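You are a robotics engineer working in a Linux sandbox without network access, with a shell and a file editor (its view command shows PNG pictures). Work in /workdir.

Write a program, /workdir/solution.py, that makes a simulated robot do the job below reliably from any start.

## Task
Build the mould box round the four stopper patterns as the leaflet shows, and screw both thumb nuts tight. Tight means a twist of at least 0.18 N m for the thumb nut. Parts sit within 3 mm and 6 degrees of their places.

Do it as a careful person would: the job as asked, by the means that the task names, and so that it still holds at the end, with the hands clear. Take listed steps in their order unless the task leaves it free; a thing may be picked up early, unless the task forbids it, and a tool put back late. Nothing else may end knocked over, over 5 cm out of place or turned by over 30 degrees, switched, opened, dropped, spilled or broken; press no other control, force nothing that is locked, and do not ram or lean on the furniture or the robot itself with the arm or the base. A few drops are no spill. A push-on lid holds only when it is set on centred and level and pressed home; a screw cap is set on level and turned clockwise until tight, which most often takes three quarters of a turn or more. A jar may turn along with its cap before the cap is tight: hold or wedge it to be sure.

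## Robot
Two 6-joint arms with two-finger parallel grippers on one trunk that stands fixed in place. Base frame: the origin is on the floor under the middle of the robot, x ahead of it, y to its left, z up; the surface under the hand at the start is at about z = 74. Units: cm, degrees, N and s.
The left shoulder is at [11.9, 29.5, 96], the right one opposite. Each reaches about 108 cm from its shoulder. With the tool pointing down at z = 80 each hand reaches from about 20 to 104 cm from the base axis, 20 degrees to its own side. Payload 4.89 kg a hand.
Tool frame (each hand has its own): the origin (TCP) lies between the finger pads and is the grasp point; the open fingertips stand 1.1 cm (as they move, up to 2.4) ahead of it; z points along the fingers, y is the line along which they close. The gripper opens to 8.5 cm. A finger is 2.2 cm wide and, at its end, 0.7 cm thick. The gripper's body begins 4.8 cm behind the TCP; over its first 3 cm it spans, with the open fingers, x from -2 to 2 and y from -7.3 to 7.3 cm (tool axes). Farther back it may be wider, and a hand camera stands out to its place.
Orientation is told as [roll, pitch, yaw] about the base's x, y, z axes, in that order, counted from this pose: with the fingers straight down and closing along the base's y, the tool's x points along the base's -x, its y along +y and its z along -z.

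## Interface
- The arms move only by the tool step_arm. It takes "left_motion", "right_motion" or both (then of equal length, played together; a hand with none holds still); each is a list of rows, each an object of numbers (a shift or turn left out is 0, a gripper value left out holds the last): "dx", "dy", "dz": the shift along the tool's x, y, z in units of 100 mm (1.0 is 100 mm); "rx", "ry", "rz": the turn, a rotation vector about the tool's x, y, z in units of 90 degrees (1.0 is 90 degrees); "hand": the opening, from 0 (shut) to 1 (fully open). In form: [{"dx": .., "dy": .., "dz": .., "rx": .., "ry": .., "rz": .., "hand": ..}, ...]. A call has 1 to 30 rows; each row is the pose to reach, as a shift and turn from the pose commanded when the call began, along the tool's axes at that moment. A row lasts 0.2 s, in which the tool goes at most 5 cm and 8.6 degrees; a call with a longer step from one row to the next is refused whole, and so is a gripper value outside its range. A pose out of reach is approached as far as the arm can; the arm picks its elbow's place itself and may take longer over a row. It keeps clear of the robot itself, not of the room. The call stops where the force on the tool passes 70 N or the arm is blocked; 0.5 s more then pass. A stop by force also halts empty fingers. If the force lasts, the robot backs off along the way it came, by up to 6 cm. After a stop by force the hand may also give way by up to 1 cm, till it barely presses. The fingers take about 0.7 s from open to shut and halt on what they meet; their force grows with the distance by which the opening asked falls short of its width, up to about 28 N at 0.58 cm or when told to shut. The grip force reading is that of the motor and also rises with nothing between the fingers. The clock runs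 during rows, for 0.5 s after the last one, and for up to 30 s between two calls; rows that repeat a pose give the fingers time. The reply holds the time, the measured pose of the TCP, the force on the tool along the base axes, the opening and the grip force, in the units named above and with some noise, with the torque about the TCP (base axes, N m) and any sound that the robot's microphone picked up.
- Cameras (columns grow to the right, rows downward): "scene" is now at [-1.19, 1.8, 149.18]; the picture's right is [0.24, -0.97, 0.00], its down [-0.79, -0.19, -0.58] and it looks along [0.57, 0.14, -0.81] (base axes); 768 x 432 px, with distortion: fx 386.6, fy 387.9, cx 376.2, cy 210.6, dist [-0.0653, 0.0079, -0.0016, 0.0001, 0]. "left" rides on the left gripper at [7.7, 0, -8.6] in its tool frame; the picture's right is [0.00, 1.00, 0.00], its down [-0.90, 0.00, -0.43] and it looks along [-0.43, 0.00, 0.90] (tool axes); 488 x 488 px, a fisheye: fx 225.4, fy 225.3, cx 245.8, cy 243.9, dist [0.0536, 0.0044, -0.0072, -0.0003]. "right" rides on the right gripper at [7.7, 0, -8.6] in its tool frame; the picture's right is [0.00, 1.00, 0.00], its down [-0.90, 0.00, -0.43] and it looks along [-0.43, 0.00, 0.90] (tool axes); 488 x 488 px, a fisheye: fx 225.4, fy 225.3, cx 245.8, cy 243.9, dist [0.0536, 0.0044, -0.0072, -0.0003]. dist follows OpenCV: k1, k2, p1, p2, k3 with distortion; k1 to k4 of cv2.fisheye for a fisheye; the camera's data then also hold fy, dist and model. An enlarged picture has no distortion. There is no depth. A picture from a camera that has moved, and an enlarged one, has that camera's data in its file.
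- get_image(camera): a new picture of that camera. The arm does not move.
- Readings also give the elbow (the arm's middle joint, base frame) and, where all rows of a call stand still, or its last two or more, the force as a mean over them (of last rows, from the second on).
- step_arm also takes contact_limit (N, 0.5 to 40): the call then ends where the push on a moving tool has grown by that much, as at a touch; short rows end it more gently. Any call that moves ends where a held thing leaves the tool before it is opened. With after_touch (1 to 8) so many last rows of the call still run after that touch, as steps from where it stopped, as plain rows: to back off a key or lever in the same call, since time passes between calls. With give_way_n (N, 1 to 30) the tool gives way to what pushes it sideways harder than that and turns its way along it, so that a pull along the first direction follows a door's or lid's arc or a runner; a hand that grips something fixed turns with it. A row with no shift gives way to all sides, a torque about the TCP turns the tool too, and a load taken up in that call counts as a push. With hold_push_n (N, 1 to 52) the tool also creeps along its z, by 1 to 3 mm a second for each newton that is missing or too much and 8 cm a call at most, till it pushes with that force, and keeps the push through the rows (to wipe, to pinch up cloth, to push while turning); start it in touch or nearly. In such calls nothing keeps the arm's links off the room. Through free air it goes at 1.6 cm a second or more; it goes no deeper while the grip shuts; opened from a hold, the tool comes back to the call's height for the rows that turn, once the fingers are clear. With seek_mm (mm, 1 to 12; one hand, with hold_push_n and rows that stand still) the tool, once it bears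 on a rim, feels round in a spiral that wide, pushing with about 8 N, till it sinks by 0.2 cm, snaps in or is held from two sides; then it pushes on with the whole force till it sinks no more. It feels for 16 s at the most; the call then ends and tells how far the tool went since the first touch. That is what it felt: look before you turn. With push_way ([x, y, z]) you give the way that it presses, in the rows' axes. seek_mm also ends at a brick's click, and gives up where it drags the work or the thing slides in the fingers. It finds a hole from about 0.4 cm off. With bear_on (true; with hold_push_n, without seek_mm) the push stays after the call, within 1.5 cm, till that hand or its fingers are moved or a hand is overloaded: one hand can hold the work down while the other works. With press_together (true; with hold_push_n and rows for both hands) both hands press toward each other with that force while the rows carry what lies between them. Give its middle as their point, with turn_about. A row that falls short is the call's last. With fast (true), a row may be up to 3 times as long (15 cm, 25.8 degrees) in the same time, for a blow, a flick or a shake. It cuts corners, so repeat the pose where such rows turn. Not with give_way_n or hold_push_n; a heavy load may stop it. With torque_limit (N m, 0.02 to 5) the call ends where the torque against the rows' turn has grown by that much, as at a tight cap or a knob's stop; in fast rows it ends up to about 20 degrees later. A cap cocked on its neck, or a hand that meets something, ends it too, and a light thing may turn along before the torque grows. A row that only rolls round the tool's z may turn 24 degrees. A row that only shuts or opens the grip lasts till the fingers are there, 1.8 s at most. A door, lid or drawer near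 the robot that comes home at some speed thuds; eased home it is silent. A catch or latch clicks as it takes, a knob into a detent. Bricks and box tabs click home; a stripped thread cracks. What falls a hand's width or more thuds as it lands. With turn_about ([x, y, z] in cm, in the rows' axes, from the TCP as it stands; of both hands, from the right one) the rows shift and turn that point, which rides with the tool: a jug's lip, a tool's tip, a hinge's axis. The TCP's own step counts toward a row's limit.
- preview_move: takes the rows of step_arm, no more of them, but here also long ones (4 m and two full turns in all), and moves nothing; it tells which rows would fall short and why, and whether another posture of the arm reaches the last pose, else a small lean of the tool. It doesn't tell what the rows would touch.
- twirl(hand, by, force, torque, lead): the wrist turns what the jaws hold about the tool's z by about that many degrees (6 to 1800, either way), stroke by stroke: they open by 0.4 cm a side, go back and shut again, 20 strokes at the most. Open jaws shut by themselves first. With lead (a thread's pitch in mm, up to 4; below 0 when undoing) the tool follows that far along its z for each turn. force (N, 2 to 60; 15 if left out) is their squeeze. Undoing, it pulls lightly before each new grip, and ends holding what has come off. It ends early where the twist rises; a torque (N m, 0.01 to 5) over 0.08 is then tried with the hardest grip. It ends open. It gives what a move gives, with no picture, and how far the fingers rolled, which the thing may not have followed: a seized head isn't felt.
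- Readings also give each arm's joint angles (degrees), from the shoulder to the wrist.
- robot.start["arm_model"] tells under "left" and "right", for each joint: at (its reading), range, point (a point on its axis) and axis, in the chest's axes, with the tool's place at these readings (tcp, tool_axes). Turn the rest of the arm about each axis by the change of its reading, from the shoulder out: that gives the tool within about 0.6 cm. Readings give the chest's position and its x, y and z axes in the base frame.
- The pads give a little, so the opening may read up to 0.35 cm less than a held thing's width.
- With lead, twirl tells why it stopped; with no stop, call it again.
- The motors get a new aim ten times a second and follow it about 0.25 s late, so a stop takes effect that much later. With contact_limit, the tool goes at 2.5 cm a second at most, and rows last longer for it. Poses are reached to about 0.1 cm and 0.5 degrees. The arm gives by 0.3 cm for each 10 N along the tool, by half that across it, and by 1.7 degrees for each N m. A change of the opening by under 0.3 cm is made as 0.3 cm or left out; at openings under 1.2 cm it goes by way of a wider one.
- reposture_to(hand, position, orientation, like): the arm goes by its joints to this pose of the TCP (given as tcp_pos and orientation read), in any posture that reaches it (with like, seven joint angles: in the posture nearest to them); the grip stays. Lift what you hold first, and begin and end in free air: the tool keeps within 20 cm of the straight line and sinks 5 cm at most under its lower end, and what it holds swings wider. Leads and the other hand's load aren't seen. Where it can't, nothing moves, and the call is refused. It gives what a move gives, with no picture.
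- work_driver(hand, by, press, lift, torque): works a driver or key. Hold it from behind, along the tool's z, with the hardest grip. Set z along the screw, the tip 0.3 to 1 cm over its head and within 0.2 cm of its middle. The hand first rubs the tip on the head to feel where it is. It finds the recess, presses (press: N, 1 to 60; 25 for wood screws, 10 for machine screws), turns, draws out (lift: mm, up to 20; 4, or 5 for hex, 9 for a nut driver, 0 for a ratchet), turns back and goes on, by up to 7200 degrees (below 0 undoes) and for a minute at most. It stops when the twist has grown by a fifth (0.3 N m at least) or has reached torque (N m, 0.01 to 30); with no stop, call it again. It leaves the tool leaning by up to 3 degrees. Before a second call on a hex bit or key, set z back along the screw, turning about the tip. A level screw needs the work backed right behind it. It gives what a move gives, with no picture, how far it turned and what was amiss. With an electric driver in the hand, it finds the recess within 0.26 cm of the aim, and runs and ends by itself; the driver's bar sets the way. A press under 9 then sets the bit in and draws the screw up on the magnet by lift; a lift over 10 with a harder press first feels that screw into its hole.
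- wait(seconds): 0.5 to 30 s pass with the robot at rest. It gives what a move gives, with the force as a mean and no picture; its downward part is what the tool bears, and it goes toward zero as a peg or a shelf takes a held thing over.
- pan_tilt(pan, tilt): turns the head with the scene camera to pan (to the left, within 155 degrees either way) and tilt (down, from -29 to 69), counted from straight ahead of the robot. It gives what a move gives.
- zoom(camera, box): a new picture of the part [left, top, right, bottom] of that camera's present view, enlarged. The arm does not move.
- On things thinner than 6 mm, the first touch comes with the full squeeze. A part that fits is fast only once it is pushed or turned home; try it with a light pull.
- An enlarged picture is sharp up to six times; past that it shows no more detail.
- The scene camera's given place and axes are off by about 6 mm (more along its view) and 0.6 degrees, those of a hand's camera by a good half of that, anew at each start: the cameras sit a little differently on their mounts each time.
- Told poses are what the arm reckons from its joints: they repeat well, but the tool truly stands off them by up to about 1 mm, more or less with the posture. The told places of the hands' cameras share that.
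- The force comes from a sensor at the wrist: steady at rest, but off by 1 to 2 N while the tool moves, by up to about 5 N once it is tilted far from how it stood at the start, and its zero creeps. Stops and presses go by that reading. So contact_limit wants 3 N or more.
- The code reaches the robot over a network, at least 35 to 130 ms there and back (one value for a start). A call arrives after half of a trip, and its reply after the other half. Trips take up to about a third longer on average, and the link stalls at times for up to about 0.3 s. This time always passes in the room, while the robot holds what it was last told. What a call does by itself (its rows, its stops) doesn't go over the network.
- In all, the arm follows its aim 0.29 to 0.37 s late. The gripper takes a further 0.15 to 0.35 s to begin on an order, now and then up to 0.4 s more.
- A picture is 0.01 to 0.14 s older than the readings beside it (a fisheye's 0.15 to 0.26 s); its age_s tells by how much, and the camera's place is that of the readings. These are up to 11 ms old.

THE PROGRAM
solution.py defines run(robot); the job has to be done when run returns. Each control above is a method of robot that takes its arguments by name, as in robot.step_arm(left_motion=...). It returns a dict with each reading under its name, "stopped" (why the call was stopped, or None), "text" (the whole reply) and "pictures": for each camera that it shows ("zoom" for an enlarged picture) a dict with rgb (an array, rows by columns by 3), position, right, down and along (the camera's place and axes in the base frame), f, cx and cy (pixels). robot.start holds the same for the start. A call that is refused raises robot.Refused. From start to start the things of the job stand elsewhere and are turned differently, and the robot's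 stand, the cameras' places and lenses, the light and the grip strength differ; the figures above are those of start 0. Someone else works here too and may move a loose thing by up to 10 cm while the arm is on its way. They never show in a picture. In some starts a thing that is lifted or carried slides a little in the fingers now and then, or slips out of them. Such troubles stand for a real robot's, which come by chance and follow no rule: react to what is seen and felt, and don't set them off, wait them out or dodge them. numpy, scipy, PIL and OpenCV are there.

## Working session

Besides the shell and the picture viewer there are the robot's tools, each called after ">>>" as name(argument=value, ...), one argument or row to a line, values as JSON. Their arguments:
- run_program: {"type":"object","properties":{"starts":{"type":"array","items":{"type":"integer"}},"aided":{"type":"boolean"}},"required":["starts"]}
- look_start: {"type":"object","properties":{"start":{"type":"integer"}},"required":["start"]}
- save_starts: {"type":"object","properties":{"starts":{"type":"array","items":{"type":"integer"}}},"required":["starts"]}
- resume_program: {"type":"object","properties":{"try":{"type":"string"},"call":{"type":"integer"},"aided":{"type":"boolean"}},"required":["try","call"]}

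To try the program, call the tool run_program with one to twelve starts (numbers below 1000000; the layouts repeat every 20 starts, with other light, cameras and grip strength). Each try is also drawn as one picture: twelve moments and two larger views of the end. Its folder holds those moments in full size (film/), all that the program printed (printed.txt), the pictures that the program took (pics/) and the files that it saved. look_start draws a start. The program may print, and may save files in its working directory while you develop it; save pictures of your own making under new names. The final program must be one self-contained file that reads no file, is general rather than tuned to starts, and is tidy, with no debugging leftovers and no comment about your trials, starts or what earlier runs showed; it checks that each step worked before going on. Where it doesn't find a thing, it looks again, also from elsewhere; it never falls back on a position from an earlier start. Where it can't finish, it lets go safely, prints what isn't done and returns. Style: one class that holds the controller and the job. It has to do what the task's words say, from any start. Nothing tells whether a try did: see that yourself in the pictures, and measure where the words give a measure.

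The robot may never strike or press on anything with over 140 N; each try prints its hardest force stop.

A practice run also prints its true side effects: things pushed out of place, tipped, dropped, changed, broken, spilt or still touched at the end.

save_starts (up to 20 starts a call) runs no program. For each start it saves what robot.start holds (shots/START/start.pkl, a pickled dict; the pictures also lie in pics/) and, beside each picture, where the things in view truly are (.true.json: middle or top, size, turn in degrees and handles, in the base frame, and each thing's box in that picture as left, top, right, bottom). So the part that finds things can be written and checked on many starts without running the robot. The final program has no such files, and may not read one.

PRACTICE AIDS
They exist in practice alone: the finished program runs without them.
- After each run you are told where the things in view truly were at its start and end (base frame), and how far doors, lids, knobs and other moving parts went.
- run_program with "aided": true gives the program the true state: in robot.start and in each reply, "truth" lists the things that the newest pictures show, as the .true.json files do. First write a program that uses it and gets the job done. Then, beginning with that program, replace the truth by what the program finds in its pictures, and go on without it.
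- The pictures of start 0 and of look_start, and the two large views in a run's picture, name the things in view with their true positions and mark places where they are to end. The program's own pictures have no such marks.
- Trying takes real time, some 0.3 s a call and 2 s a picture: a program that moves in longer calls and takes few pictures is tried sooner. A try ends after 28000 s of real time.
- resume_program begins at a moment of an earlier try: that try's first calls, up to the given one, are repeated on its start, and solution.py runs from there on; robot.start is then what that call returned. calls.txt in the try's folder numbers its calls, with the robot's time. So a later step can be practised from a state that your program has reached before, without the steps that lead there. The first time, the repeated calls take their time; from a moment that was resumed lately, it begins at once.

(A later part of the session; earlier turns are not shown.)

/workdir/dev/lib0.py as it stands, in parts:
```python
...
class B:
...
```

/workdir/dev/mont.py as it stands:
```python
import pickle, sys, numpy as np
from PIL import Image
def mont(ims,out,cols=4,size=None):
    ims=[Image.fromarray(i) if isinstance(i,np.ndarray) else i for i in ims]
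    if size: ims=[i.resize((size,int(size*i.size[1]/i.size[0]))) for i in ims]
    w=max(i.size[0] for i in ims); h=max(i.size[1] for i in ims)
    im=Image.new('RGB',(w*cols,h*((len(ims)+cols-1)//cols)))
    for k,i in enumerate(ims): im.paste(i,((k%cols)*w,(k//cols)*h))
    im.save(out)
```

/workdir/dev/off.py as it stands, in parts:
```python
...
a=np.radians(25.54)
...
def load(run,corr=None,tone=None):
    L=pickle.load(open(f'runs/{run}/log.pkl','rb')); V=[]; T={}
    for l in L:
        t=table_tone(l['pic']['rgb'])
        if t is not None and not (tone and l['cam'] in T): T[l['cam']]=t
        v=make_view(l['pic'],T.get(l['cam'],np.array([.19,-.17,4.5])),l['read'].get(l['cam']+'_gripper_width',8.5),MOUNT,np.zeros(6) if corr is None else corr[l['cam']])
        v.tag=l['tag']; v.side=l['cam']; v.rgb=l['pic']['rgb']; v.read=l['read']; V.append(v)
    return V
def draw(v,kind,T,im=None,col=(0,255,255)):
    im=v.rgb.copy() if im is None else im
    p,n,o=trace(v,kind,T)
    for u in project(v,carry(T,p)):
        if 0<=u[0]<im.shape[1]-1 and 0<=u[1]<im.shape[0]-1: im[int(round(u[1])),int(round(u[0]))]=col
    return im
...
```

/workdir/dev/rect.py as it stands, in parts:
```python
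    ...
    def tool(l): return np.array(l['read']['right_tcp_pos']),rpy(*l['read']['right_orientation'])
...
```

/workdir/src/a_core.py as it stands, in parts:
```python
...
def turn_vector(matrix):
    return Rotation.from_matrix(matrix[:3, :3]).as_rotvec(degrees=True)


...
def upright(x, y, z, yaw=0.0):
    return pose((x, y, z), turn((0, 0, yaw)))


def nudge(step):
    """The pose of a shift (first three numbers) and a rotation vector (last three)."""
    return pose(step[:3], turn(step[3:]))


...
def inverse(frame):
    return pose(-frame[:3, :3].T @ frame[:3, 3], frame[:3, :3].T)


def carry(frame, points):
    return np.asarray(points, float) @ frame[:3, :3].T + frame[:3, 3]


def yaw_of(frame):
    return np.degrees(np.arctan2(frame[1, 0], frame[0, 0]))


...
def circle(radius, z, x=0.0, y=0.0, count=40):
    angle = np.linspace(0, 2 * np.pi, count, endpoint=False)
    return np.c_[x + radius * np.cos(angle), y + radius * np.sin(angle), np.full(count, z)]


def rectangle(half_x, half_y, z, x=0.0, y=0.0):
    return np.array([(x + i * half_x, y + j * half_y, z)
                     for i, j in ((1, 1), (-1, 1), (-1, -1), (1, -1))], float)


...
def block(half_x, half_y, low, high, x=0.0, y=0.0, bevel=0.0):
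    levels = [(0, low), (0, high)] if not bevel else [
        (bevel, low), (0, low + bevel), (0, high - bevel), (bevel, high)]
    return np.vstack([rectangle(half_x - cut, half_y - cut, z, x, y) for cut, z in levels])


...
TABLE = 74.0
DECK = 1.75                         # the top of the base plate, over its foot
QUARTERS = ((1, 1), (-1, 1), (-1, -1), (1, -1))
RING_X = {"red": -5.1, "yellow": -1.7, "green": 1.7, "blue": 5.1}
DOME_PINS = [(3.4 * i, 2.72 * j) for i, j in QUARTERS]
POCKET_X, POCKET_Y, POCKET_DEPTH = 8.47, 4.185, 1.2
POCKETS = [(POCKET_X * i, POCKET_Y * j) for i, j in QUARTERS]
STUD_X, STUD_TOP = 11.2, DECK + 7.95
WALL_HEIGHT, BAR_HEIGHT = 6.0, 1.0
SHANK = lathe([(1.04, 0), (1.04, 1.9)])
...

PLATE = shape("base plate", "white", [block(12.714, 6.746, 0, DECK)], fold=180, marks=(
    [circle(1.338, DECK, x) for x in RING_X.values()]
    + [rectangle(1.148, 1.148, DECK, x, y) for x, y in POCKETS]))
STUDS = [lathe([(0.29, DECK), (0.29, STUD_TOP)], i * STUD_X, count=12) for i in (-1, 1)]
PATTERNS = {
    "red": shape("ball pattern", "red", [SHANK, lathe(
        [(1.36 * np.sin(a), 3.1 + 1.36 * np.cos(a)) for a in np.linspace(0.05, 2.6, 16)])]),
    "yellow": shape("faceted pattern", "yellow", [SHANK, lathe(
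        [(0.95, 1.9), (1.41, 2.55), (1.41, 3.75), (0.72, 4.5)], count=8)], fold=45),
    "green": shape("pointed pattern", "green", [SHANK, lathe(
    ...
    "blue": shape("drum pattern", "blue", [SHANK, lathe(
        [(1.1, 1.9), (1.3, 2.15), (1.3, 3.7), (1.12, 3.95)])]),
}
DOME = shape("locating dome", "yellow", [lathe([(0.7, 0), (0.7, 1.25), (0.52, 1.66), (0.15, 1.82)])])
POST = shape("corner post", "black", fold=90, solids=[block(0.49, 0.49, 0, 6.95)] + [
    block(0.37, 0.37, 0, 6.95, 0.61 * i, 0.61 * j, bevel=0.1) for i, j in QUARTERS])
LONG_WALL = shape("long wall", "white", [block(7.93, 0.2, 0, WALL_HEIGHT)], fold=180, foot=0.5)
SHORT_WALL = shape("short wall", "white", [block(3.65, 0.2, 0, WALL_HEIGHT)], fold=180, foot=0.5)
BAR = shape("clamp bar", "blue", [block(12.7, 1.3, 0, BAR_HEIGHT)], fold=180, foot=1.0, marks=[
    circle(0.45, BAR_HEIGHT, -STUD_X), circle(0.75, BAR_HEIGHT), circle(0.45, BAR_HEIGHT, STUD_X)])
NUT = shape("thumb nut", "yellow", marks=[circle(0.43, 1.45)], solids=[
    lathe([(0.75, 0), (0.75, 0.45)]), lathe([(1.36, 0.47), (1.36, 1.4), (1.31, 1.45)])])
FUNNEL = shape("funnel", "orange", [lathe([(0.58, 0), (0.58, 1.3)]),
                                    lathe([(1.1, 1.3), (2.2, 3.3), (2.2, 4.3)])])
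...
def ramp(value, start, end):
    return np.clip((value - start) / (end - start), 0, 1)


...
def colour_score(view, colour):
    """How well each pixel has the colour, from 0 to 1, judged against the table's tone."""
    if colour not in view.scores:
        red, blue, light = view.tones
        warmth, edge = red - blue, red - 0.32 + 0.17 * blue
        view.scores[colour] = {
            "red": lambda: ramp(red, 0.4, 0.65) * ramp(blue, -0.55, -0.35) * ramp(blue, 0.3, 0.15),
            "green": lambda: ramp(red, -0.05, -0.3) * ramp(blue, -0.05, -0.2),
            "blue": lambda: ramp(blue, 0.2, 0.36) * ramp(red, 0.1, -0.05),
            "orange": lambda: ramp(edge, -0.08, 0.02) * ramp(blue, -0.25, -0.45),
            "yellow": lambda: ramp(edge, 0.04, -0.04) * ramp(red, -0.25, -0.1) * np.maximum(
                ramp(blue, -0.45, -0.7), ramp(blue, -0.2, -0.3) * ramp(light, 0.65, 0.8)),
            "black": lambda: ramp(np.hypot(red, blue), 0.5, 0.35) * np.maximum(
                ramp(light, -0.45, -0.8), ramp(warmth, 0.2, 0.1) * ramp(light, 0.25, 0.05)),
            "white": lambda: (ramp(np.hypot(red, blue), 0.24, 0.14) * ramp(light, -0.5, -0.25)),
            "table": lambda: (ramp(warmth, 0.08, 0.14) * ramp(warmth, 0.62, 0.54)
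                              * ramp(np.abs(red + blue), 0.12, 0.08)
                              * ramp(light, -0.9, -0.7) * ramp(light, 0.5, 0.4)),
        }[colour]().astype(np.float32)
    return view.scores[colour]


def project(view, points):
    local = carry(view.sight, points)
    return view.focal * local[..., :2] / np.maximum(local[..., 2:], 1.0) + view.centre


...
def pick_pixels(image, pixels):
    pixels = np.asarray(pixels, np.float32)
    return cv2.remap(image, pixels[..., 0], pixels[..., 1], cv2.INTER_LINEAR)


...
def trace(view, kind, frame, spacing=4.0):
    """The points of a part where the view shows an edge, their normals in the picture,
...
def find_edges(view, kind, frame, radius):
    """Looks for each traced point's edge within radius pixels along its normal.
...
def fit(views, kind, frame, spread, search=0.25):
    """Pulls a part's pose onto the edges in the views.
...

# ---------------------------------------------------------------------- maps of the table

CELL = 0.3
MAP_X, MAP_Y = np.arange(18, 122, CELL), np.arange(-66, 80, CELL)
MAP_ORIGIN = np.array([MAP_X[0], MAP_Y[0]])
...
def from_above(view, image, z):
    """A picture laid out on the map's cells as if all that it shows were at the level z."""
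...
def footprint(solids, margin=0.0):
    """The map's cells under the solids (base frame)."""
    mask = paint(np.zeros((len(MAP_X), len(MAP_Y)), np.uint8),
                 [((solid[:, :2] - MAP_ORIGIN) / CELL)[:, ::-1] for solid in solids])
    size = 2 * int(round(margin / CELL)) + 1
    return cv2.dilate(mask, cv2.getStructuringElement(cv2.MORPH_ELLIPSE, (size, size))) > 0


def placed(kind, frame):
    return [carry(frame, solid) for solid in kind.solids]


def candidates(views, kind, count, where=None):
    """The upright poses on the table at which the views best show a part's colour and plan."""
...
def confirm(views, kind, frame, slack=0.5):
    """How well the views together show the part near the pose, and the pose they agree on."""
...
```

```bash
cd /workdir && python - <<'E'
s=open('src/a_core.py').read()
s=s.replace('DECK = 1.75 ','DECK = 1.7  ')
s=s.replace('POCKET_X, POCKET_Y, POCKET_DEPTH = 8.47, 4.185, 1.2','POCKET_X, POCKET_Y, POCKET_DEPTH = 8.5, 4.2, 1.0')
s=s.replace('STUD_X, STUD_TOP = 11.2, DECK + 7.95','STUD_X, STUD_TOP = 11.2, 9.7')
s=s.replace('WALL_HEIGHT, BAR_HEIGHT = 6.0, 1.0','WALL_HEIGHT, BAR_HEIGHT = 6.0, 0.9')
s=s.replace('block(12.714, 6.746, 0, DECK)','block(12.77, 6.77, 0, DECK)').replace('circle(1.338,','circle(1.345,').replace('rectangle(1.148, 1.148','rectangle(1.15, 1.15')
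s=s.replace('''[(1.1, 1.9), (1.3, 2.15), (1.3, 3.7), (1.12, 3.95)])]),''','''[(1.04, 1.85), (1.34, 2.05), (1.34, 3.65), (1.15, 3.9)])]),''')
s=s.replace('block(12.7, 1.3, 0, BAR_HEIGHT)], fold=180, foot=1.0','block(12.8, 1.4, 0, BAR_HEIGHT)], fold=180, foot=1.1')
s=s.replace('''ramp(np.hypot(red, blue), 0.24, 0.14) * ramp(light, -0.5, -0.25)),''','''ramp(np.hypot(red, blue), 0.24, 0.14) * ramp(light, -0.5, -0.25)),''')
s=s.replace('''

# ---------------------------------------------------------------------- maps of the table
''','''

def calibrate(views, frame):
    """Finds from views of the base plate how the camera truly sits on its mount.

    Gives the camera's correction, the plate's pose and the share of edges that agree."""
    sightings = []
    for view in views:
        seen, _ = fit([view], PLATE, frame, (1, 1, 0.5, 0, 0, 2), search=0.8)
        sightings.append((view.told, view.focal, view.centre, *find_edges(view, PLATE, seen, 2.5)))

    def misses(guess):
        plate, found = frame @ upright(*guess[6:8], 0, guess[8]), []
        for told, focal, centre, points, normals, edges, weight in sightings:
            view = SimpleNamespace(sight=inverse(told @ nudge(guess[:6])), focal=focal, centre=centre)
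            found.append(((edges - project(view, carry(plate, points))) * normals).sum(1)[weight > 0.3])
        return np.concatenate(found)

    guess = np.zeros(9)
    for scale in (3.0, 0.4):
        guess = least_squares(lambda step: np.r_[misses(step), step[:6] * 0.5], guess,
                              loss="cauchy", f_scale=scale).x
    agreed = np.abs(misses(guess)) < 1.0
    return guess[:6], frame @ upright(*guess[6:8], 0, guess[8]), agreed.sum() / max(len(agreed), 100)


def ring_colours(views, frame):
    """How well each ring of the plate (rows) shows each pattern's colour (columns)."""
    shares = np.zeros((len(RING_X), len(PATTERNS)))
    for row, x in enumerate(RING_X):
        spots = [(view, project(view, carry(frame, circle(1.0, DECK, x)))[None]) for view in views]
        shown = sum(pick_pixels(view.free, spot).sum() for view, spot in spots)
        for column, colour in enumerate(PATTERNS):
            shares[row, column] = sum(pick_pixels(colour_score(view, colour) * view.free, spot).sum()
                                      for view, spot in spots) / max(shown, 20)
    return shares


# ---------------------------------------------------------------------- maps of the table
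''')
s=s.replace('RING_X = {"red": -5.1, "yellow": -1.7, "green": 1.7, "blue": 5.1}','RING_X = (-5.1, -1.7, 1.7, 5.1)').replace('RING_X.values()','RING_X')
open('src/a_core.py','w').write(s)
E
cat > dev/t1.py <<'E'
from off import *
import json
def truth(s):
    T={}
    for c in('scene','left','right'):
        for t in json.load(open(f'shots/{s%20}/pics/000_{c}.true.json'))['things']: T[(t['name'],tuple(t['centre']))]=t
    return list(T.values())
if __name__=='__main__':
  CAL={}
  for s in (20,21,25,29,30,32,35,36):
    t0=time.time(); V=load(f'007_start{s}'); t1=time.time()
    S=[v for v in V if v.tag=='survey']
    c=candidates(S,PLATE,4); t2=time.time()
    sc=[ring_colours(S,f).max(0).min() for f in c]
    f=c[int(np.argmax(sc))]
    b=[t for t in truth(s) if t['name']=='mould box base'][0]
    print(s,b['centre'][:2],b['yaw'],f[:2,3],yaw_of(f),np.round(sc,2),ring_colours(S,f).argmax(1),'t %.1f %.1f'%(t1-t0,t2-t1))
    CAL[s]={}
    for h in('left','right'):
        t0=time.time(); corr,F,sup=calibrate([v for v in V if v.tag=='cal' and v.side==h],f); CAL[s][h]=corr
        print('   ',h,corr,F[:2,3],round(yaw_of(F),2),round(sup,2),'%.1f'%(time.time()-t0))
    CAL[s]['plate']=F
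  pickle.dump(CAL,open('dev/cal.pkl','wb'))
E
python dev/t1.py
```

```text
20 [51.1, 14.5] -59.0 [51.3 14.4] 119.99999999999999 [0.55 0.   0.   0.  ] [3 2 1 0] t 0.5 0.5
    left [-0.124 -0.352  0.74  -0.047  0.028  0.361] [51.196 14.307] 120.09 0.9 0.2
    right [ 0.269 -0.326  0.003  0.164 -0.251  0.338] [51.193 14.553] 119.95 0.97 0.1
21 [72.5, 7.9] -99.0 [72.3  7.8] 82.5 [0.7 0.  0.  0. ] [3 2 1 0] t 0.5 0.4
    left [-0.725  0.205 -0.183 -0.101  1.44  -2.416] [72.405  7.857] 84.19 0.93 0.1
    right [ 0.036 -0.131 -0.059 -0.236 -0.334  0.577] [72.496  7.89 ] 80.64 0.88 0.2
25 [60.5, 3.6] 154.0 [60.3  3.6] 155.0 [0.4 0.  0.  0. ] [0 1 2 3] t 0.3 0.4
    left [ 3.168  0.792  0.14  -0.159 -7.563 15.925] [60.338  3.69 ] 136.13 1.0 0.2
    right [ 3.1    0.051  1.06   0.068 -7.118 14.767] [60.459  3.599] 137.69 0.9 0.2
29 [56.0, 17.3] 4.0 [56.1 16.8] 5.0 [0.62 0.   0.   0.  ] [0 1 2 3] t 0.3 0.5
    left [-0.874  0.102  0.439  0.128  3.102 -6.513] [56.097 17.286] 10.8 0.88 0.2
    right [ 2.351  0.162 -0.483 -0.234 -5.435 11.615] [55.962 17.348] -9.28 0.9 0.3
30 [71.1, 1.2] -87.0 [71.4  1.5] 92.5 [0.38 0.   0.   0.  ] [3 2 1 0] t 0.3 0.5
    left [ 0.342  0.057  0.573  0.395 -0.138  1.011] [71.061  1.3  ] 91.91 0.9 0.2
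    right [ -3.063   0.342   0.644   0.089   7.346 -15.62 ] [71.183  1.326] 110.35 0.88 0.2
32 [47.9, 7.9] -8.0 [48.   7.8] 172.5 [0.79 0.   0.   0.  ] [3 2 1 0] t 0.3 0.5
    left [ 1.232 -0.166  0.463  0.221 -3.121  5.981] [47.97   7.967] 165.6 0.9 0.1
    right [ -4.382   0.605  -0.078  -0.086   9.835 -19.59 ] [47.828  7.884] -165.59 0.94 0.2
35 [49.6, 12.5] -83.0 [49.8 12.6] 97.5 [0.73 0.   0.   0.  ] [3 2 1 0] t 0.3 0.5
    left [-0.127 -0.001 -0.47  -0.072  0.311  0.225] [49.489 12.586] 97.19 0.9 0.2
    right [-1.158  0.18  -0.425  0.483  1.939 -3.411] [49.599 12.536] 101.1 0.9 0.2
36 [64.5, 7.0] -175.0 [65.1  6.9] 5.0 [0.6 0.  0.  0. ] [3 2 1 0] t 0.3 0.5
    left [-0.92  -0.084 -0.088  0.463  2.231 -5.339] [64.413  6.855] 10.55 0.84 0.2
    right [-0.146 -0.34   0.168  0.105 -0.127  0.984] [64.508  6.982] 3.92 0.85 0.2
```

```bash
cd /workdir && python - <<'E'
s=open('dev/t1.py').read()
s=s.replace("calibrate([v for v in V if v.tag=='cal' and v.side==h],f)","calibrate([v for v in V if v.side==h and (v.tag=='cal' or len(trace(v,PLATE,f)[0])>200)],f)")
open('dev/t1.py','w').write(s)
s=open('src/a_core.py').read()
s=s.replace("step[:6] * 0.5]","step[:6] * 2]")
open('src/a_core.py','w').write(s)
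E
python dev/t1.py | grep -v '^[0-9]'
cat > dev/t2.py <<'E'
from t1 import *
CAL=pickle.load(open('dev/cal.pkl','rb'))
NAMES={'ball pattern':'ball stopper pattern','faceted pattern':'faceted stopper pattern','pointed pattern':'pointed stopper pattern','drum pattern':'drum stopper pattern'}
KINDS=[(k,1) for k in PATTERNS.values()]+[(DOME,4),(POST,4),(NUT,2),(FUNNEL,1),(BAR,1),(LONG_WALL,2),(SHORT_WALL,2)]
if __name__=='__main__':
 for s in map(int,sys.argv[1:]):
    V=load(f'007_start{s}',CAL[s]); S=[v for v in V if v.tag=='survey']; T=truth(s); print('==',s)
    where=~footprint(placed(PLATE,CAL[s]['plate']),.5)
    for k,n in KINDS:
        t0=time.time(); c=candidates(S,k,n+6,where); r=sorted([confirm(S,k,f) for f in c],key=lambda x:-x[0])
        tt=[t for t in T if t['name']==NAMES.get(k.name,k.name)]
        o=[]
        for q,f in r[:n+2]:
            d=min([np.hypot(*(f[:2,3]-t['centre'][:2])) for t in tt]+[99])
            o.append('%.2f:%s'%(q,'%.2f'%d if d<1 else '(%.0f,%.0f)'%tuple(f[:2,3])))
        print(k.name[:8],len(tt),' '.join(o[:n]),'|',' '.join(o[n:]),'%.1fs'%(time.time()-t0))
E
python dev/t2.py 20 21 25 29
```

```text
    left [-0.243 -0.384  0.738 -0.096  0.264  0.033] [51.196 14.306] 120.48 0.88 0.2
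    right [ 0.121 -0.259  0.004  0.263  0.057 -0.198] [51.193 14.554] 120.56 0.97 0.2
    left [-0.17   0.223 -0.187 -0.05   0.147  0.256] [72.408  7.858] 81.22 0.94 0.2
    right [-0.074 -0.103 -0.055 -0.193 -0.062 -0.068] [72.497  7.89 ] 81.34 0.89 0.2
    left [ 0.04   0.313 -0.082 -0.19   0.048 -0.016] [60.309  3.682] 153.81 0.97 0.2
    right [ 0.128 -0.349  0.862  0.087 -0.137  0.166] [60.472  3.602] 153.87 0.91 0.2
    left [0.344 0.037 0.429 0.061 0.143 0.048] [56.101 17.277] 3.58 0.86 0.3
    right [-0.106 -0.064 -0.593 -0.192  0.129 -0.114] [55.963 17.341] 3.7 0.9 0.2
    left [0.258 0.072 0.571 0.423 0.097 0.365] [71.062  1.302] 92.6 0.9 0.2
    right [ 0.23   0.017  0.459  0.237 -0.381  0.257] [71.226  1.301] 92.7 0.87 0.2
    left [-0.021 -0.203  0.432  0.25  -0.229 -0.148] [47.975  7.968] 172.38 0.91 0.2
    right [-0.223 -0.185 -0.465 -0.143  0.297  0.186] [47.821  7.876] 172.46 0.91 0.2
    left [-0.119  0.005 -0.469 -0.061  0.302  0.2  ] [49.49  12.587] 97.21 0.89 0.2
    right [-0.398  0.113 -0.447  0.445  0.256 -0.026] [49.6   12.537] 97.33 0.89 0.2
    left [ 0.104 -0.097 -0.097  0.501 -0.161 -0.006] [64.406  6.86 ] 4.7 0.88 0.2
    right [-0.23  -0.309  0.174  0.15   0.118  0.228] [64.509  6.984] 4.71 0.85 0.2
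== 20
ball pat 1 0.92:0.15 | 0.16:(109,26) 0.1s
faceted  1 0.91:0.00 | 0.73:(53,-13) 0.62:(72,3) 0.2s
pointed  1 0.83:0.03 |  0.1s
drum pat 1 0.88:0.20 | 0.54:(72,18) 0.53:(71,41) 0.2s
locating 4 0.64:0.13 0.63:0.13 0.63:(90,67) 0.62:0.01 | 0.62:0.09 0.55:(73,3) 0.2s
corner p 4 0.84:0.08 0.82:0.31 0.81:0.32 0.46:(19,-53) | 0.23:(19,53) 0.18:(19,52) 0.6s
thumb nu 0 0.91:(53,-13) 0.89:(72,3) | 0.71:(35,-18) 0.54:(90,67) 0.2s
funnel 0 0.91:(47,-5) | 0.64:(61,-37) 0.11:(82,13) 0.1s
clamp ba 0 0.93:(72,30) | 0.42:(71,43) 0.42:(73,16) 2.0s
long wal 2 0.81:0.27 0.74:0.18 | 0.60:(59,47) 0.50:(20,67) 1.1s
short wa 1 0.76:(59,41) 0.74:(50,42) | 0.72:0.22 0.71:(50,51) 0.9s
== 21
ball pat 1 0.89:0.07 |  0.1s
faceted  1 0.91:0.12 | 0.61:(60,5) 0.59:(79,-30) 0.2s
pointed  1 0.78:0.09 |  0.1s
drum pat 1 0.86:0.06 | 0.56:(88,18) 0.55:(85,-4) 0.2s
locating 4 0.54:0.16 0.54:0.18 0.54:0.10 0.53:(103,59) | 0.53:(80,-30) 0.52:0.22 0.2s
corner p 4 0.82:0.15 0.80:0.37 0.79:0.24 0.76:0.13 | 0.56:(108,62) 0.49:(108,57) 0.6s
thumb nu 0 0.86:(60,5) 0.85:(80,-30) | 0.68:(77,-14) 0.44:(103,60) 0.2s
funnel 0 0.91:(60,-29) | 0.71:(75,-47) 0.11:(96,4) 0.1s
clamp ba 0 0.94:(87,7) | 0.44:(88,20) 0.37:(85,-6) 1.5s
long wal 2 0.82:0.10 0.78:0.16 | 0.64:(73,37) 0.47:(101,36) 1.3s
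short wa 1 0.78:(75,33) 0.76:0.18 | 0.75:(63,37) 0.74:(66,30) 1.1s
== 25
ball pat 1 0.89:0.02 |  0.1s
faceted  1 0.90:0.12 | 0.54:(58,-23) 0.52:(57,-17) 0.2s
pointed  1 0.79:0.04 |  0.1s
drum pat 1 0.84:0.11 | 0.53:(85,-12) 0.53:(86,10) 0.2s
locating 4 0.82:(96,73) 0.56:0.12 0.55:(103,50) 0.55:0.17 | 0.54:(65,-24) 0.50:(57,-17) 0.2s
corner p 4 0.85:0.25 0.84:0.42 0.84:0.03 0.83:0.14 | 0.45:(95,74) 0.37:(107,60) 0.7s
thumb nu 0 0.85:(58,-23) 0.81:(57,-17) | 0.70:(97,73) 0.64:(66,-24) 0.2s
funnel 0 0.93:(78,-21) | 0.70:(76,-57) 0.12:(95,-15) 0.1s
clamp ba 0 0.93:(86,-1) | 0.48:(86,-15) 0.44:(86,12) 1.6s
long wal 2 0.78:0.16 0.78:0.15 | 0.65:(78,27) 0.38:(33,20) 1.2s
short wa 1 0.79:(78,22) 0.77:0.15 | 0.76:(69,31) 0.73:(73,31) 1.0s
== 29
ball pat 1 0.91:0.05 | 0.05:(72,79) 0.1s
faceted  1 0.91:0.16 | 0.64:(73,-5) 0.49:(101,-16) 0.2s
pointed  1 0.81:0.03 |  0.1s
drum pat 1 0.86:0.02 | 0.54:(83,-13) 0.52:(84,9) 0.2s
locating 4 0.75:(102,-17) 0.66:0.12 0.62:0.06 0.59:0.08 | 0.57:(73,-6) 0.56:(103,59) 0.2s
corner p 4 0.81:0.21 0.79:0.19 0.79:0.16 0.78:0.17 | 0.75:0.14 0.48:(108,62) 0.5s
thumb nu 0 0.88:(73,-5) 0.77:(102,-16) | 0.67:(82,15) 0.45:(103,60) 0.2s
funnel 0 0.92:(60,-23) | 0.71:(75,-46) 0.13:(96,-1) 0.1s
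clamp ba 0 0.93:(84,-2) | 0.48:(85,11) 0.44:(83,-16) 1.7s
long wal 2 0.83:0.11 0.83:0.26 | 0.66:(77,37) 0.40:(33,21) 1.3s
short wa 1 0.79:0.33 0.78:(77,32) | 0.75:(68,33) 0.74:(72,33) 1.1s
```

```bash
cd /workdir && cat > dev/t3.py <<'E'
from t2 import *
out=[]
for s in (20,25,29,36):
    V=load(f'007_start{s}',CAL[s]); S=[v for v in V if v.tag=='survey']
    out+=[S[i].rgb for i in (2,3,8,11)]
mont(out,'view/a.png')
E
python dev/t3.py
```

```text
(no output)
```

View /workdir/view/a.png

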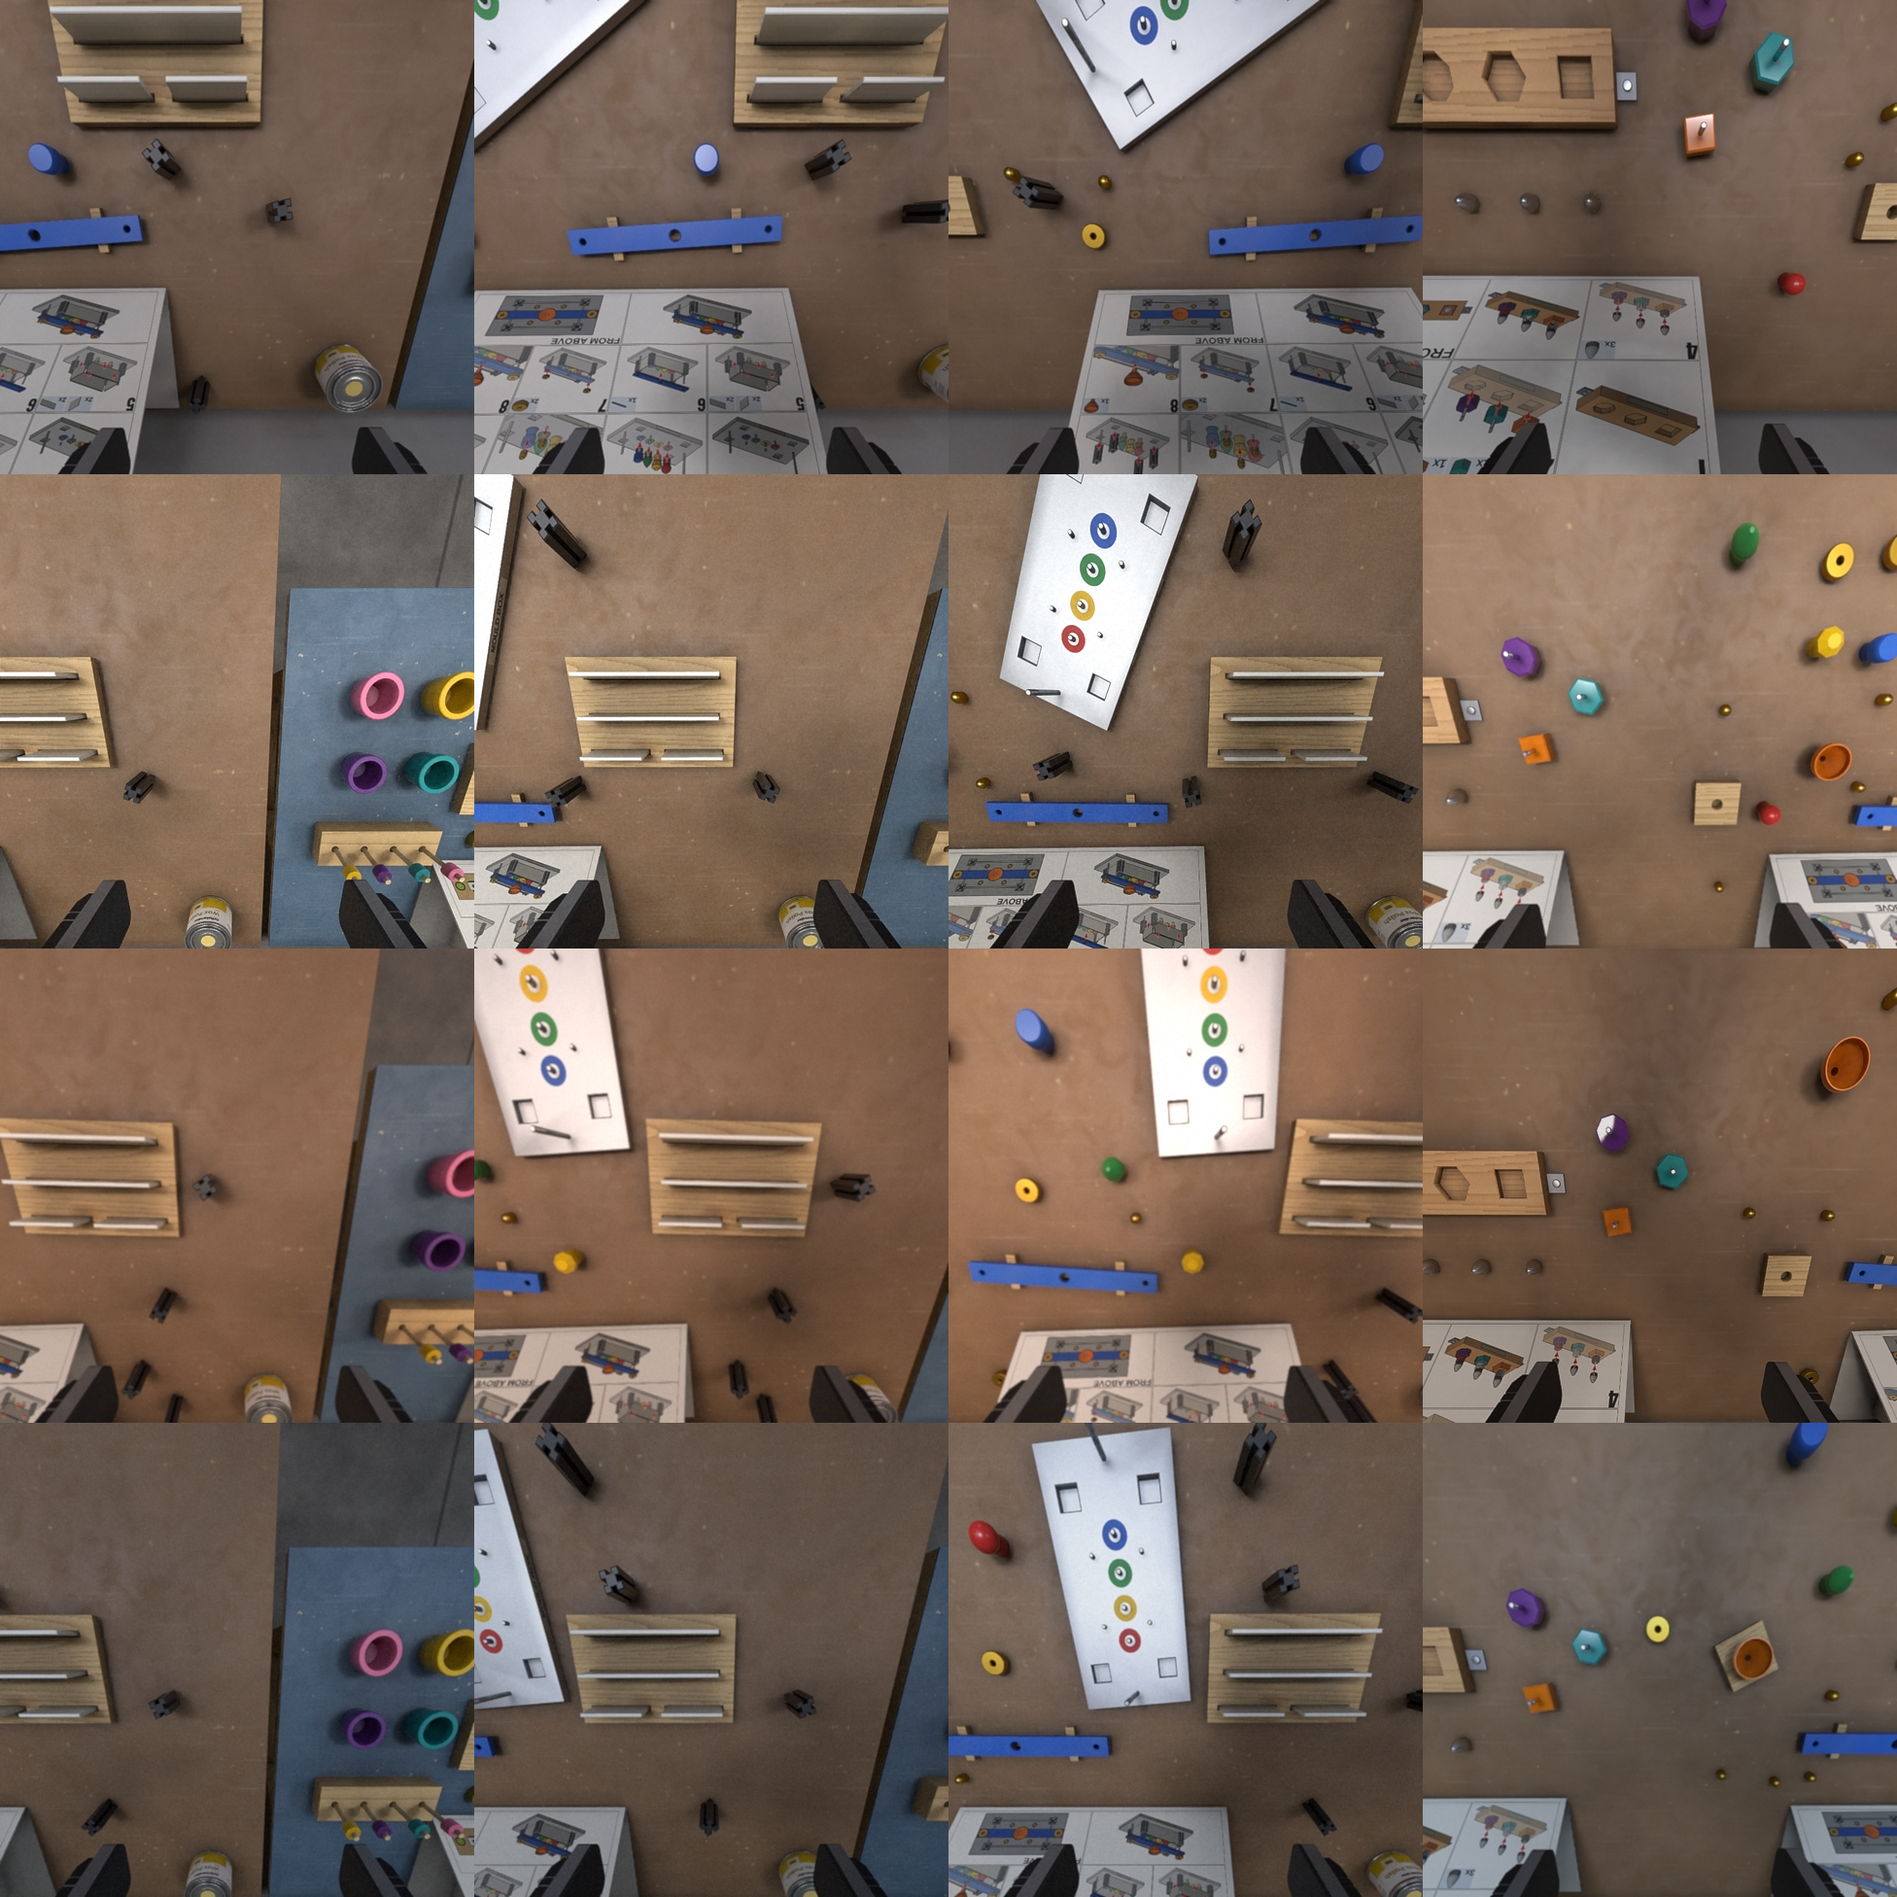

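```bash
cd /workdir && cat > dev/t4.py <<'E'
from t2 import *
s=20
V=load(f'007_start{s}',CAL[s]); S=[v for v in V if v.tag=='survey']
zs=np.arange(74,106,.5); cost=[]
for z in zs:
    ims=[];ws=[]
    for v in S:
        g=v.tones[2]; g=g-cv2.GaussianBlur(g,(0,0),6)
        ims.append(from_above(v,g,z)); ws.append(from_above(v,v.free,z)>.99)
    ims=np.array(ims); ws=np.array(ws).astype(float); n=ws.sum(0)
    sm=(ims*ws).sum(0); sq=(ims**2*ws).sum(0)
    num=cv2.GaussianBlur(sm**2-sq,(0,0),4); den=cv2.GaussianBlur(sq*np.maximum(n-1,0),(0,0),4)
    cost.append(num/(den+1e-3))
cost=np.array(cost); H=zs[cost.argmax(0)]; Q=cost.max(0)
for y in (15,25,35):
    j=int((y-MAP_Y[0])/CELL); print(y,[(round(MAP_X[i],1),H[i,j],round(Q[i,j],1)) for i in range(int((77-18)/CELL),int((90-18)/CELL),3)])
E
python dev/t4.py | sed 's/np.float64//g'
```

```text
15 [((76.8), (74.5), (0.7)), ((77.7), (74.5), (0.9)), ((78.6), (74.5), (0.9)), ((79.5), (74.5), (0.9)), ((80.4), (74.5), (0.7)), ((81.3), (77.5), (0.6)), ((82.2), (79.0), (0.5)), ((83.1), (81.5), (0.5)), ((84.0), (82.5), (0.4)), ((84.9), (74.0), (0.4)), ((85.8), (89.5), (0.6)), ((86.7), (89.5), (0.7)), ((87.6), (89.5), (0.7)), ((88.5), (89.5), (0.6)), ((89.4), (89.5), (0.4))]
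25 [((76.8), (74.5), (0.7)), ((77.7), (74.5), (0.9)), ((78.6), (74.5), (0.9)), ((79.5), (74.5), (0.9)), ((80.4), (74.5), (0.8)), ((81.3), (74.5), (0.6)), ((82.2), (82.5), (0.5)), ((83.1), (82.5), (0.5)), ((84.0), (84.0), (0.4)), ((84.9), (86.5), (0.4)), ((85.8), (86.0), (0.6)), ((86.7), (86.0), (0.6)), ((87.6), (94.0), (0.8)), ((88.5), (94.0), (0.9)), ((89.4), (94.0), (0.9))]
35 [((76.8), (74.5), (0.7)), ((77.7), (74.5), (0.8)), ((78.6), (74.5), (0.8)), ((79.5), (77.0), (0.7)), ((80.4), (77.0), (0.7)), ((81.3), (80.0), (0.5)), ((82.2), (80.0), (0.6)), ((83.1), (81.0), (0.7)), ((84.0), (81.0), (0.7)), ((84.9), (81.0), (0.5)), ((85.8), (89.5), (0.3)), ((86.7), (89.5), (0.5)), ((87.6), (89.5), (0.5)), ((88.5), (89.5), (0.4)), ((89.4), (93.0), (0.3))]
```

```bash
cd /workdir && python - <<'E'
import pickle,numpy as np,cv2
p=pickle.load(open('shots/0/start.pkl','rb'))['pictures']['scene']
K=np.array([[p['f'],0,p['cx']],[0,p['fy'],p['cy']],[0,0,1]]); M=np.array([p['right'],p['down'],p['along']]); c=np.array(p['position'])
def ray(u): q=cv2.undistortPoints(np.array([[u]],float),K,np.array(p['dist']))[0,0]; return M.T@np.r_[q,1]
for b,t in (((446,139),(465,20)),((299,122),(304,2)),((591,177),(631,52))):
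    r=ray(b); B=c+r*(74-c[2])/r[2]; r=ray(t); T=c+r*(B[1]-c[1])/r[1]; print(B.round(1),T.round(1),[ (c+r*(z-c[2])/r[2]).round(1) for z in (94,97,100)])
E
```

```text
[79.7  1.6 74. ] [-37.7   1.6 167.8] [array([106.9,   2.5,  94. ]), array([101. ,   2.5,  97. ]), array([ 95.1,   2.5, 100. ])]
[76.7 43.7 74. ] [ 92.2  43.7 101.2] [array([106.1,  49.9,  94. ]), array([100.2,  47.3,  97. ]), array([ 94.4,  44.7, 100. ])]
[ 75.1 -37.4  74. ] [ 92.3 -37.4  99.7] [array([102.9, -41.8,  94. ]), array([ 97.3, -39.5,  97. ]), array([ 91.6, -37.1, 100. ])]
```

```bash
cd /workdir && cat > dev/t.py <<'E'
from dims import *
V=load('006_start0',C)
out=[]
for i,k,z in((13,PATTERNS['yellow'],78.2),(17,PATTERNS['green'],78.2),(21,PATTERNS['red'],78.4),(25,DOME,76.8),(29,NUT,76.5),(33,POST,81.5),(37,FUNNEL,80.3)):
    v=V[i]; u=V[i-1]
    p=v.tool[:3,3]; print(v.tag,p,yaw_of(v.tool),u.tool[:3,3])
    T=upright(p[0],p[1],p[2]-(z-74),yaw_of(v.tool))
    F,sup=fit([v],k,T,(.5,.1,.3,1,5,1),.4); print('   ',(inverse(T)@F)[:3,3],turn_vector(inverse(T)@F),sup)
    im=draw(v,k,F); im=(im*(.5+.5*v.free[...,None])).astype(np.uint8); out.append(im)
out.append(V[32].rgb)
mont(out,'view/a.png')
st=pickle.load(open('shots/0/start.pkl','rb'))['arm_model']['left']
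print(st if isinstance(st,list) else {k:v for k,v in st.items()})
E
python dev/t.py
```

```text
facet held [ 42.004  -4.938 107.984] -89.99037008657292 [ 35.1   -18.133  78.167]
    [-0.147  0.039 -0.524] [ 0.285 -2.356 -0.089] 0.6590909090909091
point held [ 42.03   -4.908 107.926] -90.23116642604498 [35.049  1.453 78.118]
    [ 0.139  0.063 -0.046] [ 0.215  0.483 -0.014] 0.9154929577464789
ball held [ 41.993  -4.963 107.937] -90.04415566222109 [ 77.178 -24.722  78.36 ]
    [-0.033  0.027 -0.033] [-0.244  1.2    0.066] 0.9927007299270073
dome held [ 42.006  -4.939 107.985] -90.20824763401838 [ 59.215 -16.544  76.725]
    [-0.073  0.052 -0.158] [-0.106  3.27   0.006] 1.0
nut held [ 42.018  -4.906 107.945] -90.21808171532344 [ 52.513 -13.38   76.5  ]
    [ 0.155  0.045 -0.002] [-0.25  -0.579  0.129] 0.9647887323943662
post held [ 41.973  -4.907 108.004] -89.75521490338375 [67.882 -1.879 81.512]
    [ 0.087 -0.008  0.055] [-0.543  1.054  0.053] 0.993421052631579
funnel held [ 42.004  -4.913 107.937] -90.31027759443197 [47.803 -4.839 80.28 ]
    [0.497 0.016 0.481] [-0.125 -3.838  0.133] 0.5153374233128835
{'at': [-25.12, 6.97, 0.0, 98.66, 105.63, 89.99, -25.13], 'range': [[-170.0, 170.0], [-95.0, 112.0], [0.0, 0.0], [2.0, 164.0], [-66.0, 273.0], [-170.0, 170.0], [-175.0, 175.0]], 'point': [[6.0, 42.0, 0.0], [11.86, 29.51, 0.0], [11.86, 29.51, 0.0], [10.97, 43.56, 42.19], [45.15, 59.58, 31.62], [50.54, 48.08, 31.62], [59.59, 52.33, 21.62]], 'axis': [[0.0, 0.0, -1.0], [-0.4245, 0.9054, 0.0], [0.0, 0.0, 0.0], [-0.4245, 0.9054, 0.0], [0.4245, -0.9054, 0.0], [0.9054, 0.4245, -0.0001], [0.0, 0.0002, 1.0]], 'slides': [False, False, False, False, False, False, False], 'tcp': [59.59, 52.33, 7.42], 'tool_axes': [[-1.0, 0.0002, 0.0], [0.0002, 1.0, -0.0002], [0.0, -0.0002, -1.0]]}
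```

View /workdir/view/a.png

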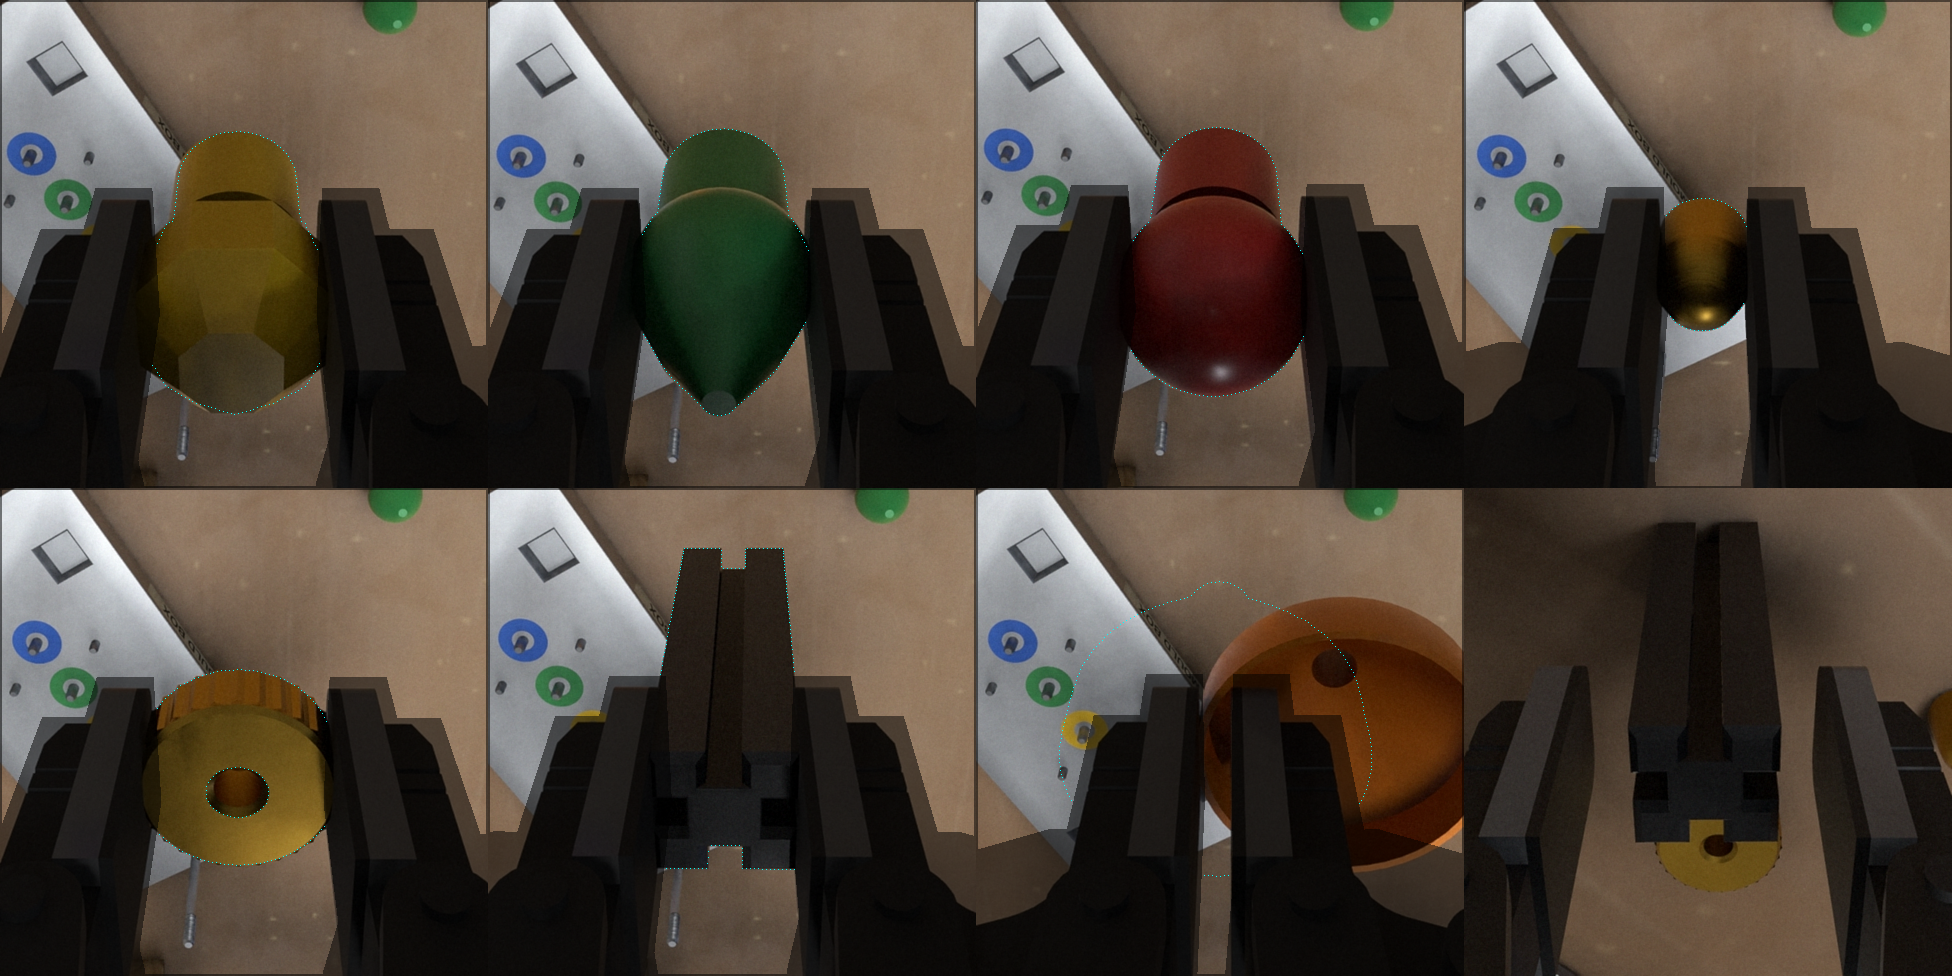

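```bash
cd /workdir && df -h . | tail -1 && cat > dev/t5.py <<'E'
from t2 import *
import matplotlib
LEVELS=np.array([0.2,1.2,2.2,3.2,4.6,6,7.4,9,11])
def carve(views):
    height=np.full((len(MAP_X),len(MAP_Y)),30,np.float32)
    for z in LEVELS[::-1]:
        clear,seen=np.zeros((2,)+height.shape,np.float32)
        for v in views:
            clear+=from_above(v,colour_score(v,'table')*v.free,TABLE+z); seen+=from_above(v,v.free,TABLE+z)
        free=clear>np.clip(0.35*seen,0.5,1.7)
        height[free]=z
    height=ndimage.grey_opening(height,3)
    return height
out=[]
for s in (20,21,25,29,30,32,35,36):
    V=load(f'007_start{s}',CAL[s]); S=[v for v in V if v.tag=='survey']
    t=time.time(); H=carve(S); print(time.time()-t)
    im=cv2.applyColorMap(np.clip(H*19,0,255).astype(np.uint8),cv2.COLORMAP_TURBO)[...,::-1]
    out.append(np.ascontiguousarray(im[::-1,::-1]))
mont(out,'view/a.png',cols=4)
E
sed -i '/import matplotlib/d' dev/t5.py; python dev/t5.py
```

```text
/dev/vda        252G  1.9G   80G   3% /
0.3976602554321289
0.34279751777648926
0.3313612937927246
0.3020021915435791
0.2982041835784912
0.30281805992126465
0.302229642868042
0.3181190490722656
```

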